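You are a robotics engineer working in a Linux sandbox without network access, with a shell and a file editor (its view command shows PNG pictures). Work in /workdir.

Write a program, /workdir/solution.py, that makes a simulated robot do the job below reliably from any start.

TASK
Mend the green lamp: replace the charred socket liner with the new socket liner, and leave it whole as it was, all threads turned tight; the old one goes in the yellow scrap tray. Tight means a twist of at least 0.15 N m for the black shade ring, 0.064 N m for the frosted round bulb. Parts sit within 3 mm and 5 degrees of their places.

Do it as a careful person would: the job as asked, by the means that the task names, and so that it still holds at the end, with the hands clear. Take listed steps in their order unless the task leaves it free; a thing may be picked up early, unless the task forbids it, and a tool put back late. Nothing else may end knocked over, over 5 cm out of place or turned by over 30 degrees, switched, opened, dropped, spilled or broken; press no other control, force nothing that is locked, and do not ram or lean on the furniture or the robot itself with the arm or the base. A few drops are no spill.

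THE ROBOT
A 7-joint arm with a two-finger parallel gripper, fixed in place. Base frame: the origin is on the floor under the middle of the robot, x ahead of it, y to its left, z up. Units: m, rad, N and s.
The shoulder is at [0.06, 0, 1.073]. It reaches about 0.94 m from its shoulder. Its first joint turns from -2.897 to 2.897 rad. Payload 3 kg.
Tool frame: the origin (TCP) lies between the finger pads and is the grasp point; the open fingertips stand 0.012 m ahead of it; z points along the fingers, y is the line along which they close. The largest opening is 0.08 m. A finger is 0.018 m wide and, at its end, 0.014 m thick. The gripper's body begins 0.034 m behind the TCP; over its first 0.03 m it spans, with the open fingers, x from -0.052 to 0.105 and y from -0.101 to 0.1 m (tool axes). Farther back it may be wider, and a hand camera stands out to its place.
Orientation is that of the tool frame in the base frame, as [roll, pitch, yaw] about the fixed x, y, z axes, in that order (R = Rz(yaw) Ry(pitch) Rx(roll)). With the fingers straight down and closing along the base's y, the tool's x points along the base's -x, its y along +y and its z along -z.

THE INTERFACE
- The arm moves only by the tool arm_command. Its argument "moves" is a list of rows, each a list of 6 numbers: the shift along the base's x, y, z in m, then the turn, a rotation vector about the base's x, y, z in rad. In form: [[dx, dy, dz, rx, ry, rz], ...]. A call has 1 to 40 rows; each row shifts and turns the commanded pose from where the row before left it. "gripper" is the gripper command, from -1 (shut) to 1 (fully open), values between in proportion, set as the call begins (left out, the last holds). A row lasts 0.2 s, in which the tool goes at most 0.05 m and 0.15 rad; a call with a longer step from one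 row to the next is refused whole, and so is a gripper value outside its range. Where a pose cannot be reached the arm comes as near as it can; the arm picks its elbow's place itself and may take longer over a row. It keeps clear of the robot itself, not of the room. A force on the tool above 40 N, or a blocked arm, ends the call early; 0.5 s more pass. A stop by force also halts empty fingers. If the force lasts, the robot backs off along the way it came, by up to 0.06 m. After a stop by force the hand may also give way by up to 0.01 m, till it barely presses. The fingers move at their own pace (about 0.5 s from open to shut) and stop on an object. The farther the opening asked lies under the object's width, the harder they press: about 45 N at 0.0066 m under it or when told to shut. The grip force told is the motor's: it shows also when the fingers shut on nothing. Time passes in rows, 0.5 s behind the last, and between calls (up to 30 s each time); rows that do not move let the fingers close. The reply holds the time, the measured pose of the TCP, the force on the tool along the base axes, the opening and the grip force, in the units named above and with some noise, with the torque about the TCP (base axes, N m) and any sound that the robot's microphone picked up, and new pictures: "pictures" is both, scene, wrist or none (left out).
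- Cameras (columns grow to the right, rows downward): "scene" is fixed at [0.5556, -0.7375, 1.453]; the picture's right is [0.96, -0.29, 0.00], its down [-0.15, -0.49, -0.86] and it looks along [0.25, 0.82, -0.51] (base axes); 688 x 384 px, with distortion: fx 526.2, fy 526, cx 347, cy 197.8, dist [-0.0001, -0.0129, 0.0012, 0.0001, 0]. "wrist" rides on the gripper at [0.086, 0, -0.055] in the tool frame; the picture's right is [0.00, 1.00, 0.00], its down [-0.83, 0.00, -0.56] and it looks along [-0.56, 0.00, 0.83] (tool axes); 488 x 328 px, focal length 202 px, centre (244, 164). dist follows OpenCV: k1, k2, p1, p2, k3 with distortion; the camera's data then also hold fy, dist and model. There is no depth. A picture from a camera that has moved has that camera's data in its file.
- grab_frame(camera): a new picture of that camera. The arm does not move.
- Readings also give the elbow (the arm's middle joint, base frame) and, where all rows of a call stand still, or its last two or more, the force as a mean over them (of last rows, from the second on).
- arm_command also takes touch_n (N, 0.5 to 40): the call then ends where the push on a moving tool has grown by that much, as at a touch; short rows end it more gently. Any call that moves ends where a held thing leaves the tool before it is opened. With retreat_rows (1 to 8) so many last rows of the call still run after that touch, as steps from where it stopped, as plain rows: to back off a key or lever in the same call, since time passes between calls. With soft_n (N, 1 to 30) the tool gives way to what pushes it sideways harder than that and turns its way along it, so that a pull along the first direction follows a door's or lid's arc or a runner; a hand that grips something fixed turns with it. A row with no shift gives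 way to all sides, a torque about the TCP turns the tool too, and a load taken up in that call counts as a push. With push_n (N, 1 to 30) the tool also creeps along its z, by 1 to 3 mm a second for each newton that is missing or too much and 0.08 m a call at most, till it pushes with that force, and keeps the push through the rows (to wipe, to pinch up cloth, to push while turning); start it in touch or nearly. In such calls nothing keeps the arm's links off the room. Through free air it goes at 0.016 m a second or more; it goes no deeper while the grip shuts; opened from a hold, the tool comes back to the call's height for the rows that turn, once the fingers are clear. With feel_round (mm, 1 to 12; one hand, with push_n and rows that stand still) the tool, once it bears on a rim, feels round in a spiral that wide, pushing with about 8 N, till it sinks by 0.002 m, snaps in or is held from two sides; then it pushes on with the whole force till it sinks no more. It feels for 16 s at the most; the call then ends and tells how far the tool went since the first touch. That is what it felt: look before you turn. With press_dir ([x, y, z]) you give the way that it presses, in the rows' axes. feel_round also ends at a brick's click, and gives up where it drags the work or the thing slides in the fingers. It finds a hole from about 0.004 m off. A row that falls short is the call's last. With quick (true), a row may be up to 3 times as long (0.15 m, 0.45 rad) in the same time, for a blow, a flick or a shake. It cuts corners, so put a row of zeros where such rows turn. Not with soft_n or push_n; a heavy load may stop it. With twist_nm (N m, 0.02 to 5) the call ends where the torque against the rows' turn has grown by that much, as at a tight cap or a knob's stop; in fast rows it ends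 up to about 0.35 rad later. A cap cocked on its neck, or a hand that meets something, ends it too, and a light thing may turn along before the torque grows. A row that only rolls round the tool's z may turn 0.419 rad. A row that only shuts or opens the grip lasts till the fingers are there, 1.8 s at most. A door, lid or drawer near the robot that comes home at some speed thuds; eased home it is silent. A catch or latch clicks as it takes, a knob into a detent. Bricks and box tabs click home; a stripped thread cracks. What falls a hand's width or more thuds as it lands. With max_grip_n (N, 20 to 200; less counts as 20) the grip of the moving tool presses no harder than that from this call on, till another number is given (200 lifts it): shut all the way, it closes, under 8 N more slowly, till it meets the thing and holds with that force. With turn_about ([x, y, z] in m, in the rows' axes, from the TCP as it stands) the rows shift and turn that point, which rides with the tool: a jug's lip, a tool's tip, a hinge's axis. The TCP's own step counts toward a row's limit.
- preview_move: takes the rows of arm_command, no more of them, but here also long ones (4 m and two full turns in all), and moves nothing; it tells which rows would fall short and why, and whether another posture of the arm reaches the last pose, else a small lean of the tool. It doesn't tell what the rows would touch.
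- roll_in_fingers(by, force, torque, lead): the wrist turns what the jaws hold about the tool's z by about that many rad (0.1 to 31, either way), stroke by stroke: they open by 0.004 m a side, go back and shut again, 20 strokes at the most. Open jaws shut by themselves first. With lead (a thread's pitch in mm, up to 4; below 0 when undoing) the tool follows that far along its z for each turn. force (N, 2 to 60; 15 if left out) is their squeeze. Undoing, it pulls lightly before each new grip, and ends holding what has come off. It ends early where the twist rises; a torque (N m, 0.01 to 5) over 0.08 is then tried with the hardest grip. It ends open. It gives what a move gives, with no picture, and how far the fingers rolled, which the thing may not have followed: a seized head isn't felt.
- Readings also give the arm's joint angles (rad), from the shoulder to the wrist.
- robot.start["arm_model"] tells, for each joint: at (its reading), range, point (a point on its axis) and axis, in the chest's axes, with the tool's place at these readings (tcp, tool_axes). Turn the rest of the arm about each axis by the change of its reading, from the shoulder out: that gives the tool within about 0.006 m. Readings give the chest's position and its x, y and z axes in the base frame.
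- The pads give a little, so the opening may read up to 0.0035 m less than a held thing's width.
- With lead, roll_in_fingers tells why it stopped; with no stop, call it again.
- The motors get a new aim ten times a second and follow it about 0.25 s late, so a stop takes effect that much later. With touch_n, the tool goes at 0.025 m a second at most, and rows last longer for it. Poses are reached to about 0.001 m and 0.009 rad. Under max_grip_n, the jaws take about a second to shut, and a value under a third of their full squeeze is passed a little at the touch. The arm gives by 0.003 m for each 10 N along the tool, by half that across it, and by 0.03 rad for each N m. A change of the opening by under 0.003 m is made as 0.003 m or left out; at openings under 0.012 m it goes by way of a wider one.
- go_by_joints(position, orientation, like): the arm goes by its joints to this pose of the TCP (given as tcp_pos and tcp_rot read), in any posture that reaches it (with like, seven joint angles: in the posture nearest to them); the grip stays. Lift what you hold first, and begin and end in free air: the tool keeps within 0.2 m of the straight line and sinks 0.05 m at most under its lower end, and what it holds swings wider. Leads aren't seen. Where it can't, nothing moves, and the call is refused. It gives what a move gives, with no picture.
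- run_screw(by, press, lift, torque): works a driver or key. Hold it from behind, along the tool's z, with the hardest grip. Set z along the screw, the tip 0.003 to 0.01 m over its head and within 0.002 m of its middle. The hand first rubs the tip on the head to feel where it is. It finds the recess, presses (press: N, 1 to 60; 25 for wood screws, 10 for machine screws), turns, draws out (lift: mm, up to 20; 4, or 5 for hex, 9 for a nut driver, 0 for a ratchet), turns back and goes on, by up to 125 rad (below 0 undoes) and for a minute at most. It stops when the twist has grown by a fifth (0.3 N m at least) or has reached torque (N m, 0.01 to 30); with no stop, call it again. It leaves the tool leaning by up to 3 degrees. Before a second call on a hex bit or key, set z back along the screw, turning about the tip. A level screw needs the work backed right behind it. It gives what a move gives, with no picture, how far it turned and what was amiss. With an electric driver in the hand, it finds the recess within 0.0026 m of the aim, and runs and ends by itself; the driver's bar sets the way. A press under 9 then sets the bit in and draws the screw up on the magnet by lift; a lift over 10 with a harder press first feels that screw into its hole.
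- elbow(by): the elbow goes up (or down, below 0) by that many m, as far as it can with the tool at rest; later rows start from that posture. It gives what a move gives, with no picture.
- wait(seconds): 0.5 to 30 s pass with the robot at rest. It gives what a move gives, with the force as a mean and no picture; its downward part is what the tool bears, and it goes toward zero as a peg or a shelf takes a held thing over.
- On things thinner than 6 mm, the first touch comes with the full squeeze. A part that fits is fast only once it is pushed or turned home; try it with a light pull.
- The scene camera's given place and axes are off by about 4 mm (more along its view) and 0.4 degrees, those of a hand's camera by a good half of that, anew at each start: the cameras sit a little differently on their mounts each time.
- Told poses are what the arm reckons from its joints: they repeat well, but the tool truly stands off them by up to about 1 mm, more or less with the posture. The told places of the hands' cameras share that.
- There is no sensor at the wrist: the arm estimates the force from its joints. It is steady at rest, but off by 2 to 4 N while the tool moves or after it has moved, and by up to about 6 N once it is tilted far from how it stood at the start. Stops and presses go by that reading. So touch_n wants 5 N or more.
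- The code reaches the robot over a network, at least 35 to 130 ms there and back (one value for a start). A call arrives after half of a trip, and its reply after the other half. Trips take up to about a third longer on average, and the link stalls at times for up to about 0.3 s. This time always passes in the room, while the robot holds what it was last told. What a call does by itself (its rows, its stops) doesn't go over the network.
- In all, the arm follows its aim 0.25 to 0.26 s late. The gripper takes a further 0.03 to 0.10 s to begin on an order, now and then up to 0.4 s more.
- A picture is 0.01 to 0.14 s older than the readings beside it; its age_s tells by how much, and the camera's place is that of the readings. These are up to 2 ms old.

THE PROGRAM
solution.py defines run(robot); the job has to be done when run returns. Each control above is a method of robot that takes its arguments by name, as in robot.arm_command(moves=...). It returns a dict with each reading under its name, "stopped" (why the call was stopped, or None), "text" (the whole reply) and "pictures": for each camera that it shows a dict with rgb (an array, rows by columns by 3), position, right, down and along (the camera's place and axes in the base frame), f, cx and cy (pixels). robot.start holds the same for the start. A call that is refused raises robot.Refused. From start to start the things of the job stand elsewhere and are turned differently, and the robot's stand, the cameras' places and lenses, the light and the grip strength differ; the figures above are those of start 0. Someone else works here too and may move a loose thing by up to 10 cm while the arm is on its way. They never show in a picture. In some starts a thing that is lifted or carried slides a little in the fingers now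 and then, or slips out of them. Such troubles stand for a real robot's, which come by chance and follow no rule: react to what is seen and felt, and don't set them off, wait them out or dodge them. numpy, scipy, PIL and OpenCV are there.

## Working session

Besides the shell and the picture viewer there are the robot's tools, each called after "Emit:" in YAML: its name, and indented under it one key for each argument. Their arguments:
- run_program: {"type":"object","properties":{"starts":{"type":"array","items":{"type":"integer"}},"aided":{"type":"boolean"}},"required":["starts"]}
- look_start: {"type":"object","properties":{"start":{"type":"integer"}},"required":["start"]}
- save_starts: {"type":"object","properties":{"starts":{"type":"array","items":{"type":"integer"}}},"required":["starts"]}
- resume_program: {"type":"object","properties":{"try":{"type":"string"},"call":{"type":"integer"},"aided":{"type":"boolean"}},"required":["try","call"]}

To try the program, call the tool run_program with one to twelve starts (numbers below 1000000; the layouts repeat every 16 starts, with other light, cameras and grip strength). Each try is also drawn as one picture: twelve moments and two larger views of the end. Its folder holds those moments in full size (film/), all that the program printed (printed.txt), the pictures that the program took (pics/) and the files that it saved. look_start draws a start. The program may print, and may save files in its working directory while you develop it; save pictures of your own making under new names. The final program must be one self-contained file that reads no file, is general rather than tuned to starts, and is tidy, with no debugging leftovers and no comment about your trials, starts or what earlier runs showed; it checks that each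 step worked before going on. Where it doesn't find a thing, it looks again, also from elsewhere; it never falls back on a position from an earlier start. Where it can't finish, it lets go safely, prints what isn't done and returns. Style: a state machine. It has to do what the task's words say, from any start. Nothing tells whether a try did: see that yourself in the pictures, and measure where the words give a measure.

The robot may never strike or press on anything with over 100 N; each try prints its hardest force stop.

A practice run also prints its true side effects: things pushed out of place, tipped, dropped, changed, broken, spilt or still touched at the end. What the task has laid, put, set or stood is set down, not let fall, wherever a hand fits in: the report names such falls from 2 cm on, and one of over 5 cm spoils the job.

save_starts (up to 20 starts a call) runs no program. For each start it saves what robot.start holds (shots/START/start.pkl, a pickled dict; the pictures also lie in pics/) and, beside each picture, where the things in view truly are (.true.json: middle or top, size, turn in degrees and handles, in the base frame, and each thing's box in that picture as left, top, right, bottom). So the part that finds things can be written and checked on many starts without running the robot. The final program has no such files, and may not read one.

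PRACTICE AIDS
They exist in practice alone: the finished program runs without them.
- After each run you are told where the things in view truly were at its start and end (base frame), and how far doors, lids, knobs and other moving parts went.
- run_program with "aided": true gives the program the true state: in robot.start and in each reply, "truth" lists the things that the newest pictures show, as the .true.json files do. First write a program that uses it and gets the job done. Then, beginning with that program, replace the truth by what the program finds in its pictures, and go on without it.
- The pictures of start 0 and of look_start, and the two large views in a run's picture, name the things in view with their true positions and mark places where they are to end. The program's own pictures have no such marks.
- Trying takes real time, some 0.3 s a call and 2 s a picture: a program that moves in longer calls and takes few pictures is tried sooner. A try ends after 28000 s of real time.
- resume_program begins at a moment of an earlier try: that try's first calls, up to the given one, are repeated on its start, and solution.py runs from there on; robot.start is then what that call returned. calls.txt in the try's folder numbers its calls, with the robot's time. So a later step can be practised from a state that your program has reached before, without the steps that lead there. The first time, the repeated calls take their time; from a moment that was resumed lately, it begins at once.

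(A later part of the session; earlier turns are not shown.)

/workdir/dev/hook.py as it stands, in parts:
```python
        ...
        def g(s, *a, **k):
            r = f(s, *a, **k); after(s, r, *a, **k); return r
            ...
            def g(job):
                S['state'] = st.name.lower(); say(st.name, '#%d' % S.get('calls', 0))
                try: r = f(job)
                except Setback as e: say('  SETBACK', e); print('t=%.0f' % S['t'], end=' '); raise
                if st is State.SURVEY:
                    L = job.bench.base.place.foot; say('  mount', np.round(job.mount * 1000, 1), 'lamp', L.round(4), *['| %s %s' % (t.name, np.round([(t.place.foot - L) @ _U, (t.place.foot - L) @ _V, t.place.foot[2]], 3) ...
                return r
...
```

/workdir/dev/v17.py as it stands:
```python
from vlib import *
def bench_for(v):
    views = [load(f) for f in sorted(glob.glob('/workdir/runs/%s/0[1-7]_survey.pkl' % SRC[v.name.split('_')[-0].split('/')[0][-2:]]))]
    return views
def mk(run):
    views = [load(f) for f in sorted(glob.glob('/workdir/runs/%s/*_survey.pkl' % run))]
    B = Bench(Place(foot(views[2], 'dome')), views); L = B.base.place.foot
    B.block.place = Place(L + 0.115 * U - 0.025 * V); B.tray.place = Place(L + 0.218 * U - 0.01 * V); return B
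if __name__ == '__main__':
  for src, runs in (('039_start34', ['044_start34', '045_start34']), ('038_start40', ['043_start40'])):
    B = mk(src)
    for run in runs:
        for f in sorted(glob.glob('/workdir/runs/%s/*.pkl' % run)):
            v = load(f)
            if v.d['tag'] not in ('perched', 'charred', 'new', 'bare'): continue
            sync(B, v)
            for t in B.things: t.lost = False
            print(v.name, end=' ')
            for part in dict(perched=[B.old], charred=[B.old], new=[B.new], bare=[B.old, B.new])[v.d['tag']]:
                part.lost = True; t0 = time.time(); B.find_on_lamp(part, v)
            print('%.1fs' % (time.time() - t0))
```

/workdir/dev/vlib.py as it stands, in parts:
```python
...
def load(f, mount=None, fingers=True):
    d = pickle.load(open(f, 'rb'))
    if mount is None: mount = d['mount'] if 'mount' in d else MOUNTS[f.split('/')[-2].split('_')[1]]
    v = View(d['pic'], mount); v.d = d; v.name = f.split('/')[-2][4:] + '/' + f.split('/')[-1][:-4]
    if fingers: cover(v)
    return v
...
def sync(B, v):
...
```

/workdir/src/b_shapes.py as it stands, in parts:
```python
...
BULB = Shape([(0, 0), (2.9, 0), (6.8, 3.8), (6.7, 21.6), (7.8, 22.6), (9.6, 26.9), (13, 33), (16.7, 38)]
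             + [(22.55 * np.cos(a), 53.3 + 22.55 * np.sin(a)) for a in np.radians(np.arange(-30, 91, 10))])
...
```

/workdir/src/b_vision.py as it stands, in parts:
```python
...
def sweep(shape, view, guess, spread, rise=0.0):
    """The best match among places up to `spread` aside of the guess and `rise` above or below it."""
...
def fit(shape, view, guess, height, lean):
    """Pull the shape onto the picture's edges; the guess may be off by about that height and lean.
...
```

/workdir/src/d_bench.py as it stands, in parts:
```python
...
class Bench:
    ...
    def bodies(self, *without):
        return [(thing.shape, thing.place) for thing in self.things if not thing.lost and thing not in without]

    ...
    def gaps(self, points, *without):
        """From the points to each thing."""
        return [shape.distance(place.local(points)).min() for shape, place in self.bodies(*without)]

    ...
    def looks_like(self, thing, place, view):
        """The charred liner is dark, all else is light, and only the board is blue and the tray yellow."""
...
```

```bash
cd /workdir; sed -n '/OLD_LINER_OUT/,$p' runs/047_start7/log.txt | cut -c1-200
```

```text
  218 OLD_LINER_OUT #74
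  223   look 21 #77 [0.495, 0.368, 0.882, 1.7, 0.004, -0.002] w 0.0357
  223     review charred liner | err base [0.6, -0.4, -0.4] old [0.6, -0.4, -0.4]
  235       #86 arm_ [0.4964, 0.3632, 0.8515] -1.44 w 0.0282 F [-1.5, 0.5, 1.1] Mz -0.07 stopped in row 5: the force on the tool changed by as much as wa
  236       #87 arm_ [0.4963, 0.3632, 0.8515] -1.44 w 0.0282 F [-1.4, 0.8, 1.0] Mz -0.07 stopped in row 1: the force on the tool changed by as much as wa
  239 FAULT old_liner_out perch moved [ 0.  1. -1.] tilt 0 #91
  241   SETBACK emulated slip
  242       #93 wait [0.4959, 0.3622, 0.8916] -1.44 w 0.0 F [-1.5, 1.2, 0.0] Mz -0.19 
  245   look 22 #96 [0.496, 0.362, 0.947, 1.702, 0.267, 0.0] w 0.0121
  245   SEARCH charred liner [0.495 0.368 0.87 ]
  247   look 23 #98 [0.496, 0.368, 0.908, 1.702, 0.002, -0.004] w 0.0121
  247     review lamp | err base [0.6, -0.3, -0.4]
  264   found [0.496 0.368 0.805]
  264 OLD_LINER_OUT #107
  266   look 24 #109 [0.496, 0.368, 0.881, 1.702, 0.002, -0.004] w 0.0357
  266     review charred liner | err base [0.7, -0.4, -0.4] old [-0.3, -0.4, -0.4]
  274   look 25 #114 [0.496, 0.368, 0.881, 1.702, 0.002, -0.004] w 0.0285 grip [-1.1  0.3 21.6] [-0.005 -0.006 -1.   ]
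  274     review None | err base [0.7, -0.4, -0.4] old [-0.3, 0.1, -0.3]
  274 MOVED old_liner_out:scrap tray [0.01  0.025 0.   ]
  278   look 26 #116 [0.654, 0.231, 0.831, 2.227, -0.0, -0.002] w 0.0285 grip [-0.9  0.1 21.6] [-0.006 -0.008 -1.   ]
  278     review scrap tray | err base [0.7, -0.4, -0.4] old [0.5, 0.4, -0.7] tilt 1
  281   look 27 #118 [0.643, 0.206, 0.831, 1.706, 0.004, -0.002] w 0.0285 grip [-1.3  0.2 21.3] [-0.006 -0.008 -1.   ]
  281     review scrap tray | err base [0.7, -0.4, -0.4] old [0.4, -0.1, -0.2]
  286       #120 arm_ [0.6438, 0.205, 0.7756] -1.44 w 0.0285 F [-2.1, 0.1, 4.1] Mz 0.0 stopped in row 13: the force on the tool changed by as much as w
  287       #121 arm_ [0.6438, 0.2051, 0.7755] -1.44 w 0.0285 F [-1.8, -0.4, 2.9] Mz 0.08 stopped in row 3: the force on the tool changed by as much as wa
  290   look 28 #124 [0.643, 0.204, 0.83, 1.702, 0.003, -0.002] w 0.0357
  290     review charred liner | err base [0.7, -0.4, -0.4] old [0.6, -0.2, -0.7]
  290 NEW_LINER_IN #124
  296   look 29 #126 [0.415, 0.409, 0.83, -0.393, 0.007, -0.004] w 0.0394
  296     review new liner | err base [0.7, -0.4, -0.4] new [0.6, 0.8, 0.4]
  316 FAULT new_liner_in topple moved [-9. -4. -4.] tilt 90 #138
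  318   SETBACK emulated slip
  320       #140 wait [0.4147, 0.4105, 0.9004] -2.663 w 0.0 F [-0.7, 0.6, 0.4] Mz -0.03 
  322   look 30 #143 [0.415, 0.41, 0.956, 0.479, 0.005, 0.004] w 0.0121
  322   SEARCH new liner [0.415 0.411 0.878]
  322   found [0.422 0.414 0.762]
  322 NEW_LINER_IN #143
  332   look 31 #145 [0.402, 0.403, 0.821, 0.472, 0.301, -0.004] w 0.04
  332       match new liner 0.94 [-1.4 -0.3  2.8] lean 1.556
  332     review new liner | err base [0.7, -0.4, -0.4] new [15.8, 7.8, 17.9] tilt 90
  351   SETBACK the arm does not reach its aim
  353       #156 wait [0.4891, 0.3675, 0.8827] 0.519 w 0.027 F [-2.8, 1.7, 0.6] Mz -0.02 
  354 NEW_LINER_IN #157
  357   look 32 #159 [0.492, 0.366, 0.882, 3.676, -1.26, 0.012] w 0.027 grip [-20.6  -0.   11.3] [ 0.952 -0.002 -0.306]
  357     review lamp | err base [0.7, -0.4, -0.4] new [-0.2, -0.3, -0.1] tilt 1
  360       #161 arm_ [0.4925, 0.365, 0.8597] 0.532 w 0.027 F [-2.9, 2.4, 0.2] Mz -0.19 stopped in row 7: the force on the tool changed by as much as wa
  361       #162 arm_ [0.4924, 0.3652, 0.8595] 0.534 w 0.027 F [-2.6, 2.4, 0.3] Mz -0.2 stopped in row 2: the force on the tool changed by as much as wa
  361   SETBACK the new liner does not come to rest where it should
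  363       #163 wait [0.4924, 0.3652, 0.8595] 0.534 w 0.027 F [-2.6, 2.4, 0.4] Mz -0.2 
  364 NEW_LINER_IN #164
  366   look 33 #166 [0.491, 0.365, 0.882, 3.676, -1.26, 0.012] w 0.027 grip [-20.9  -0.1  11.4] [ 0.954  0.001 -0.3  ]
  366     review lamp | err base [0.7, -0.4, -0.4] new [0.0, 0.4, -0.9] tilt 1
  372       #168 arm_ [0.4915, 0.3648, 0.8277] 0.511 w 0.0273 F [-2.1, 3.7, 1.1] Mz -0.22 stopped in row 14: the force on the tool changed by as much as w
  372       #169 arm_ [0.4915, 0.3648, 0.8278] 0.518 w 0.0273 F [-3.5, 2.8, 2.3] Mz -0.19 stopped in row 2: the force on the tool changed by as much as wa
  375   look 34 #172 [0.491, 0.365, 0.883, 3.66, -1.267, -0.009] w 0.0403
  375     review new liner | err base [0.7, -0.4, -0.4] new [0.0, 0.4, 0.8]
  375 SHADE_ON #172
  375 MOVED shade_on:shade [-0.006 -0.074  0.   ]
  380   look 35 #174 [0.39, 0.457, 0.834, 3.666, -0.003, -0.001] w 0.0605
  380       match shade 0.06 [11.9 -8.1 -0.1] lean 0.002
  380   SEARCH shade [0.389 0.457 0.75 ]
  380       match shade 0.09 [-1.  -0.6 -5.3] lean 0.001
  392   look 36 #176 [0.387, 0.526, 1.041, 2.285, 0.002, 0.004] w 0.0605
  392       match shade 0.00 [0. 0. 0.] lean 0.000
  392   found [0.396 0.531 0.752]
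  392     review shade | err base [0.7, -0.4, -0.4] shade [0.9, 0.8, 0.5]
  397   look 37 #178 [0.396, 0.531, 0.836, 2.093, 0.002, -0.004] w 0.0605
  397     review shade | err base [0.7, -0.4, -0.4] shade [0.3, 0.7, -0.7]
  401       #180 arm_ [0.3959, 0.5311, 0.7795] -1.049 w 0.0605 F [-1.6, -0.1, 4.2] Mz 0.03 stopped in row 14: the force on the tool changed by as much as w
  402       #181 arm_ [0.3961, 0.5311, 0.7797] -1.049 w 0.0605 F [-1.8, -0.1, 3.3] Mz 0.13 stopped in row 3: the force on the tool changed by as much as wa
  406   look 38 #185 [0.396, 0.531, 0.835, 2.093, 0.002, -0.004] w 0.0477 grip [-0.6  0.2 29.4] [-0.001 -0.001 -1.   ]
  406     review None | err base [0.7, -0.4, -0.4] shade [-0.4, 0.1, -1.0]
  411   look 39 #187 [0.496, 0.367, 0.888, 2.093, 0.002, -0.005] w 0.0477 grip [-0.6  0.2 29.2] [-0.002 -0.002 -1.   ]
  411     review lamp | err base [0.7, -0.4, -0.4] shade [0.1, 0.1, -0.9]
  418       #189 arm_ [0.4961, 0.3678, 0.835] -1.049 w 0.0477 F [-0.5, 0.0, 2.0] Mz -0.08 stopped in row 13: the force on the tool changed by as much as w
  419       #190 arm_ [0.4961, 0.3678, 0.835] -1.049 w 0.0477 F [-1.4, 0.3, 2.7] Mz -0.02 stopped in row 2: the force on the tool changed by as much as wa
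  422   look 40 #193 [0.496, 0.367, 0.89, 2.093, 0.002, -0.004] w 0.0598
  422     review shade | err base [0.7, -0.4, -0.4] shade [0.7, 0.0, -0.3]
  422 RING_TIGHT #193
  423   look 41 #195 [0.496, 0.367, 0.89, 2.093, 0.002, -0.004] w 0.0598
  423     review shade | err base [0.9, 0.1, -0.4] shade [0.9, 0.1, -1.4]
  428       #197 arm_ [0.4964, 0.369, 0.8344] -1.049 w 0.0598 F [-0.8, 0.4, 3.0] Mz 0.13 stopped in row 14: the force on the tool changed by as much as w
  429       #198 arm_ [0.4961, 0.3685, 0.8342] -1.047 w 0.0598 F [-0.8, -0.1, 2.3] Mz 0.03 stopped in row 2: the force on the tool changed by as much as wa
  433       #201 arm_ [0.4958, 0.3682, 0.8356] -1.047 w 0.0477 F [-2.3, 0.1, 3.3] Mz -0.09 
  434       #202 arm_ [0.4958, 0.3683, 0.8356] -1.047 w 0.0477 F [-3.0, -0.5, 5.5] Mz -0.09 
  435       #203 arm_ [0.4959, 0.3684, 0.8355] -1.047 w 0.0477 F [-4.3, -1.5, 9.7] Mz -0.09 
  436       #204 arm_ [0.496, 0.3684, 0.8355] -1.047 w 0.0477 F [-5.1, -2.2, 12.1] Mz -0.08 
  438       #205 arm_ [0.4961, 0.3685, 0.8354] -1.047 w 0.0477 F [-6.3, -3.3, 16.2] Mz -0.09 
  439       #206 arm_ [0.4956, 0.3683, 0.8344] -1.047 w 0.0477 F [-7.6, -5.1, 17.2] Mz -0.11  heard: snap
  454       #210 roll [0.4953, 0.3684, 0.8395] -1.189 w 0.0728 F [0.2, 1.1, 0.8] Mz -0.02 the twist at the wrist rose to the torque asked for fingers rolled: 0.035
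  457   look 42 #213 [0.496, 0.368, 0.894, 1.953, -0.002, -0.009] w 0.0598
  457     review shade | err base [0.6, 0.2, -0.4] shade [0.6, 0.2, -0.4]
  457 BULB_IN #213
  459   look 43 #215 [0.558, 0.268, 0.858, 2.096, -0.002, 0.004] w 0.0629
  459     review bulb | err base [0.6, 0.2, -0.4] bulb [0.5, 0.3, -0.1]
  470 FAULT bulb_in drop moved [ 0. -4.  0.] tilt 8 #225
  472   SETBACK emulated slip
  474       #227 wait [0.5585, 0.2683, 0.8828] -1.046 w 0.0 F [-0.5, 0.6, 0.5] Mz 0.13 
  477   look 44 #230 [0.558, 0.268, 0.939, 2.096, -0.002, 0.004] w 0.0121
  477   SEARCH bulb [0.558 0.268 0.83 ]
  477       match bulb 0.36 [-1.9  1.3 -4.4] lean 0.000
  480   look 45 #232 [0.642, 0.271, 1.042, 2.285, 0.005, 0.002] w 0.0121
  480       match bulb 0.46 [0.2 0.2 5.1] lean 0.000
  485   look 46 #235 [0.515, 0.399, 1.04, 2.292, 0.003, -0.001] w 0.0121
  485       match bulb 0.34 [  0.5   1.3 -11.9] lean 0.000
  488   look 47 #237 [0.387, 0.526, 1.04, 2.288, 0.002, -0.001] w 0.0121
  488       match bulb 0.00 [0. 0. 0.] lean 0.000
  492   look 48 #239 [0.317, 0.456, 1.04, 0.789, 0.004, -0.002] w 0.0121
  492       match bulb 0.38 [  0.1   1.  -11.5] lean 0.001
  492   found [0.558 0.264 0.752]
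  492 BULB_IN #239
  498   look 49 #241 [0.559, 0.265, 0.859, 2.1, 0.002, -0.004] w 0.0623
  498     review bulb | err base [0.6, 0.2, -0.4] bulb [1.1, -1.5, 4.0] tilt 8
  505   look 50 #246 [0.56, 0.264, 0.858, 2.1, 0.002, -0.002] w 0.0428 grip [-7.  -2.1 52.4] [ 0.121  0.043 -0.992]
  505     review None | err base [0.6, 0.2, -0.4] bulb [-1.0, 5.3, 3.0] tilt 8
  513   look 51 #249 [0.495, 0.368, 0.937, -0.919, -0.126, 0.037] w 0.0428 grip [-7.1 -2.  52.9] [ 0.13   0.042 -0.991]
  513     review lamp | err base [0.9, 0.3, -0.4] bulb [0.5, -0.2, -1.0]
  519       #251 arm_ [0.4958, 0.368, 0.8826] 2.225 w 0.0428 F [-0.9, 0.0, 1.8] Mz 0.0 stopped in row 14: the force on the tool changed by as much as w
  520       #252 arm_ [0.4958, 0.368, 0.8826] 2.225 w 0.0428 F [-1.1, -0.1, 1.6] Mz -0.09 stopped in row 2: the force on the tool changed by as much as wa
  593       #255 roll [0.4964, 0.3683, 0.8757] -2.979 w 0.0651 F [-1.8, 0.7, 1.3] Mz 0.02 the twist at the wrist rose to the torque asked for fingers rolled: 15.568
  600       #258 arm_ [0.4959, 0.3685, 0.8757] -1.66 w 0.044 F [-4.7, 0.9, 1.3] Mz 0.05 
  601       #259 arm_ [0.4959, 0.3685, 0.8757] -1.681 w 0.044 F [-4.5, -0.3, 1.7] Mz -0.05 
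  602       #260 arm_ [0.4959, 0.3685, 0.8757] -1.698 w 0.044 F [-1.5, 0.4, 1.1] Mz 0.05 
  603       #261 arm_ [0.4959, 0.3685, 0.8757] -1.724 w 0.044 F [-1.1, 0.7, 0.9] Mz 0.01 
  604       #262 arm_ [0.4959, 0.3685, 0.8757] -1.738 w 0.044 F [-0.7, 0.5, 0.3] Mz 0.11 
  606       #263 arm_ [0.4959, 0.3685, 0.8757] -1.763 w 0.044 F [-1.6, 0.4, 1.2] Mz 0.09 
  607       #264 arm_ [0.4959, 0.3685, 0.8757] -1.777 w 0.044 F [-1.1, 1.2, 1.4] Mz 0.13 
  608       #265 arm_ [0.4959, 0.3685, 0.8757] -1.801 w 0.044 F [-1.5, 0.1, 2.2] Mz 0.17 
  609       #266 arm_ [0.4959, 0.3685, 0.8757] -1.805 w 0.044 F [-1.5, -0.1, 2.1] Mz 0.51 
  612   look 52 #270 [0.496, 0.368, 0.931, 1.337, 0.005, -0.001] w 0.062
  612     review bulb | err base [0.8, 0.6, -0.4] bulb [1.1, 0.5, 6.2]
  612       match bulb 0.90 [-0.1 -0.  -3.8] lean 0.000
  612 DOME_ON #270
  612 MOVED dome_on:dome [0.003 0.04  0.   ]
  616   look 53 #272 [0.546, 0.55, 0.893, 1.177, -0.003, 0.002] w 0.0502
  616       match dome 0.11 [ 9.6 11.4  0.5] lean 0.003
  616   SEARCH dome [0.546 0.551 0.751]
  616       match dome 0.00 [0. 0. 0.] lean 0.000
  616   found [0.543 0.511 0.751]
  616     review dome | err base [0.8, 0.6, -0.4] dome [0.7, 0.1, -0.4]
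  620   look 54 #274 [0.543, 0.511, 0.893, 0.909, -0.0, 0.002] w 0.0502
  620     review dome | err base [0.8, 0.6, -0.4] dome [0.8, -0.0, -0.5]
  627   look 55 #279 [0.543, 0.511, 0.893, 0.912, -0.0, 0.002] w 0.0226 grip [ 0.2 -0.  86.8] [-0.003  0.004 -1.   ]
  627     review None | err base [0.8, 0.6, -0.4] dome [0.7, 0.6, -0.8]
  632   look 56 #281 [0.496, 0.368, 0.98, 0.912, -0.0, 0.002] w 0.0226 grip [ 0.1 -0.  87.1] [-0.004  0.006 -1.   ]
  632     review lamp | err base [0.8, 0.6, -0.4] dome [0.0, 0.4, -0.3]
  637       #283 arm_ [0.4964, 0.3687, 0.9243] -2.23 w 0.0226 F [-1.4, -0.8, 0.9] Mz -0.01 stopped in row 14: the force on the tool changed by as much as w
  638       #284 arm_ [0.4962, 0.3685, 0.9243] -2.23 w 0.0226 F [-2.2, -0.1, -0.4] Mz 0.0 stopped in row 3: the force on the tool changed by as much as wa
  641   look 57 #287 [0.496, 0.368, 0.979, 0.912, 0.002, 0.002] w 0.0496
  641     review dome | err base [0.8, 0.6, -0.4] dome [0.1, 0.7, -0.5]
  641 CHECK #287
  644   look 58 #289 [0.515, 0.257, 1.041, 0.784, 0.003, -0.001] w 0.0496
  644     review lamp | err base [1.3, 0.4, -0.4]
  644       match charred liner 0.57 [ 1.4  0.2 -1. ] lean 0.007
```

View /workdir/runs/047_start7/film.png

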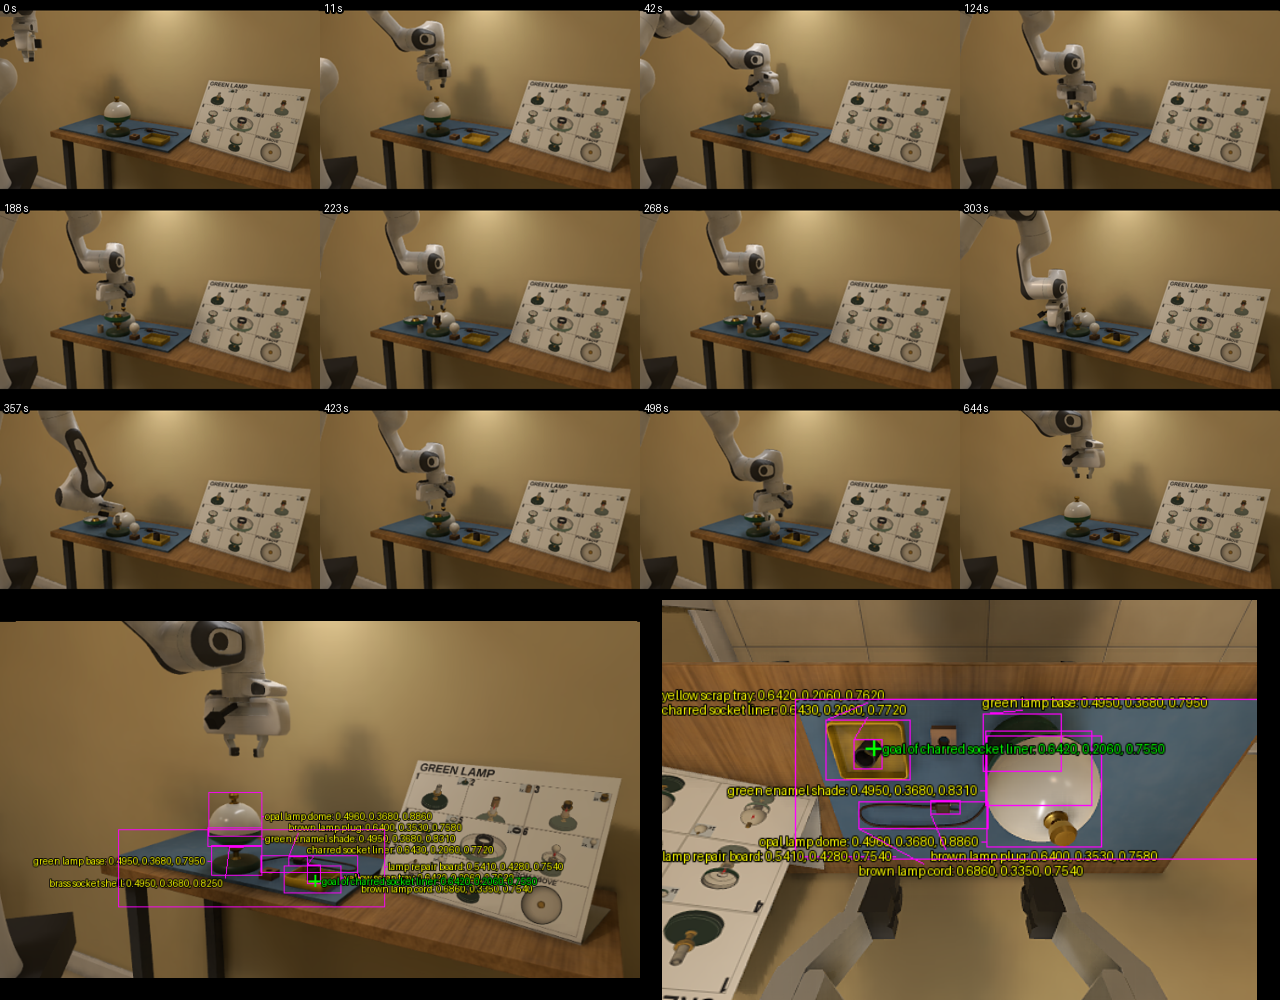

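```bash
cd /workdir; cat dev/v14.py; cat > /tmp/a.py <<'EOF'
from v17 import *
B = mk('047_start7')
for n in (44,45,46,48):
    v = load(glob.glob('/workdir/runs/047_start7/%02d_*.pkl' % n)[0]); sync(B, v)
    for t in B.things: t.lost = False
    th = B.bulb; g = th.place; th.lost = True; v.blockers = B.bodies()
    for lean in (0.01, 0.08):
        p, s = fit(BULB, v, sweep(BULB, v, g, 0.02)[0], 0.005, lean)
        print(n, lean, round(s,2), ((p.foot - g.foot)*1000).round(1), round(p.lean,2), (np.array(B.gaps(p.foot + BULB.points @ p.axes, B.tray))*1000).round(), B.looks_like(th, p, v))
EOF
cp /tmp/a.py dev/t3.py; python dev/t3.py
```

```text
from vlib import *
import json
class FakeRobot:
    def __init__(s, n): s.start = pickle.load(open('/workdir/shots/%d/start.pkl' % n, 'rb'))
B0 = true_bench('021_start0'); L0 = B0.base.place.foot.copy()
import copy
def layout(n, shift=(0,0)):
    T = json.load(open('/workdir/shots/%d/pics/000_scene.true.json' % (n))); T = T if isinstance(T, list) else T.get('things', T)
    g = lambda k: [np.array(t['centre']) for t in T if k in t['name'] and 'centre' in t][0]
    L = g('dome') * FLAT + 0.751 * UP; B = true_bench('021_start0'); d = L - L0
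    for t in B.things:
        if t.place: t.place = Place(t.place.foot + d); t.lost = False
    B.new.place = Place(g('new') - 0.017 * UP + shift[0]*U + shift[1]*V); B.new.lost = False
    B.board = copy.copy(B.board); B.board.middle = B.board.middle + d; B.clutter = B.clutter + d
    B.clutter = B.clutter[apart(B.clutter, L + -0.155 * U + 0.037 * V) > 0.03]
    return B, L
def simulate(n, shift=(0,0)):
    arm = Arm(FakeRobot(n)); B, L = layout(n, shift); P = Planner(arm, B); arm.aim = pose(L + 0.25 * UP, arm.bearing(L))
    print(n, 'r=%.3f bearing %.2f' % (apart(L, arm.shoulder), arm.bearing(L)), 'liner', uv(B.new.place.foot, L).round())
    def gap(part, h):
        pts = carried(hand_points(part.opening), h); pts = np.vstack([pts + dz * UP for dz in (0, .02, .04)])
        return min(B.gaps(pts, part) + B.wall_gaps(pts)) * 1000
    def move(part, target, lean=0.0, seated=False):
        t0 = time.time(); tg = target(); h = P.grip(part, tg, lean, part.tilt); g1 = gap(part, h); t1 = time.time()
        arm.aim = raised(h, HOVER); B.pick_up(part, part.place.seen_from(h), h); tg = target()
        e = P.release(part, tg, lean); g2 = gap(part, e); w = P.way(raised(e, HOVER), part.width); B.release(e); part.seated = seated; arm.aim = raised(e, HOVER)
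        print('   %-6s' % part.name[:6], 'to', uv(tg.foot, L).round()[:2], 'pick', np.array([h[3] - arm.bearing(h), h[4], h[5]]), 'gap %.0f slack %.0f' % (g1, arm.slack(h) * 1000), '| put', np.array([e[3] - arm.bearing(e), e[4], e[5]]), 'gap %.0f slack %.0f' % (g2, arm.slack(e) * 1000), 'spin %.2f' % wrap(part.spin), 'top %.0f' % ((max(x[2] for x in w) - .751) * 1000), 't %.1f %.1f' % (t1 - t0, time.time() - t1))
    try:
        move(B.dome, lambda: P.parking(B.dome))
        move(B.bulb, lambda: Place(B.block.place.foot), 0.04)
        move(B.shade, lambda: P.parking(B.shade))
        print('      gaps liner-dome %.0f liner-shade %.0f dome-shade %.0f' % tuple(1000 * x for x in (apart(B.new.place.foot, B.dome.place.foot) - .076, apart(B.new.place.foot, B.shade.place.foot) - .076, apart(B.shade.place.foot, B.dome.place.foot) - .124)))
        move(B.old, lambda: Place(B.tray.place.along(0.004)), 0.3)
        for p in (B.new, B.shade, B.bulb, B.dome): move(p, lambda: B.seat(p), seated=True)
    except Setback as e: print('   SETBACK', e)
if __name__ == '__main__':
    for n in map(int, sys.argv[1:]): simulate(n)
44 0.01 0.99 [ 1.4 -1.4  4. ] 0.0 [30. 30. 30. 30. -5. 30.] True
44 0.08 0.99 [ 1.1 -0.7  4. ] 0.01 [30. 30. 30. 30. -5. 30.] True
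45 0.01 0.99 [ 1.6 -1.5  3.3] 0.0 [30. 30. 30. 30. -5. 30.] True
45 0.08 0.99 [ 1.4 -1.7  3.3] 0.01 [30. 30. 30. 30. -5. 30.] True
46 0.01 0.0 [0. 0. 0.] 0.0 [30. 30. 31. 30. -4. 30.] False
46 0.08 0.0 [0. 0. 0.] 0.0 [30. 30. 31. 30. -4. 30.] False
48 0.01 0.88 [ 1.6 -1.5  3.6] 0.0 [30. 30. 30. 30. -5. 30.] True
48 0.08 0.95 [1.  3.5 4.3] 0.09 [30. 30. 30. 30. -1. 30.] True
```

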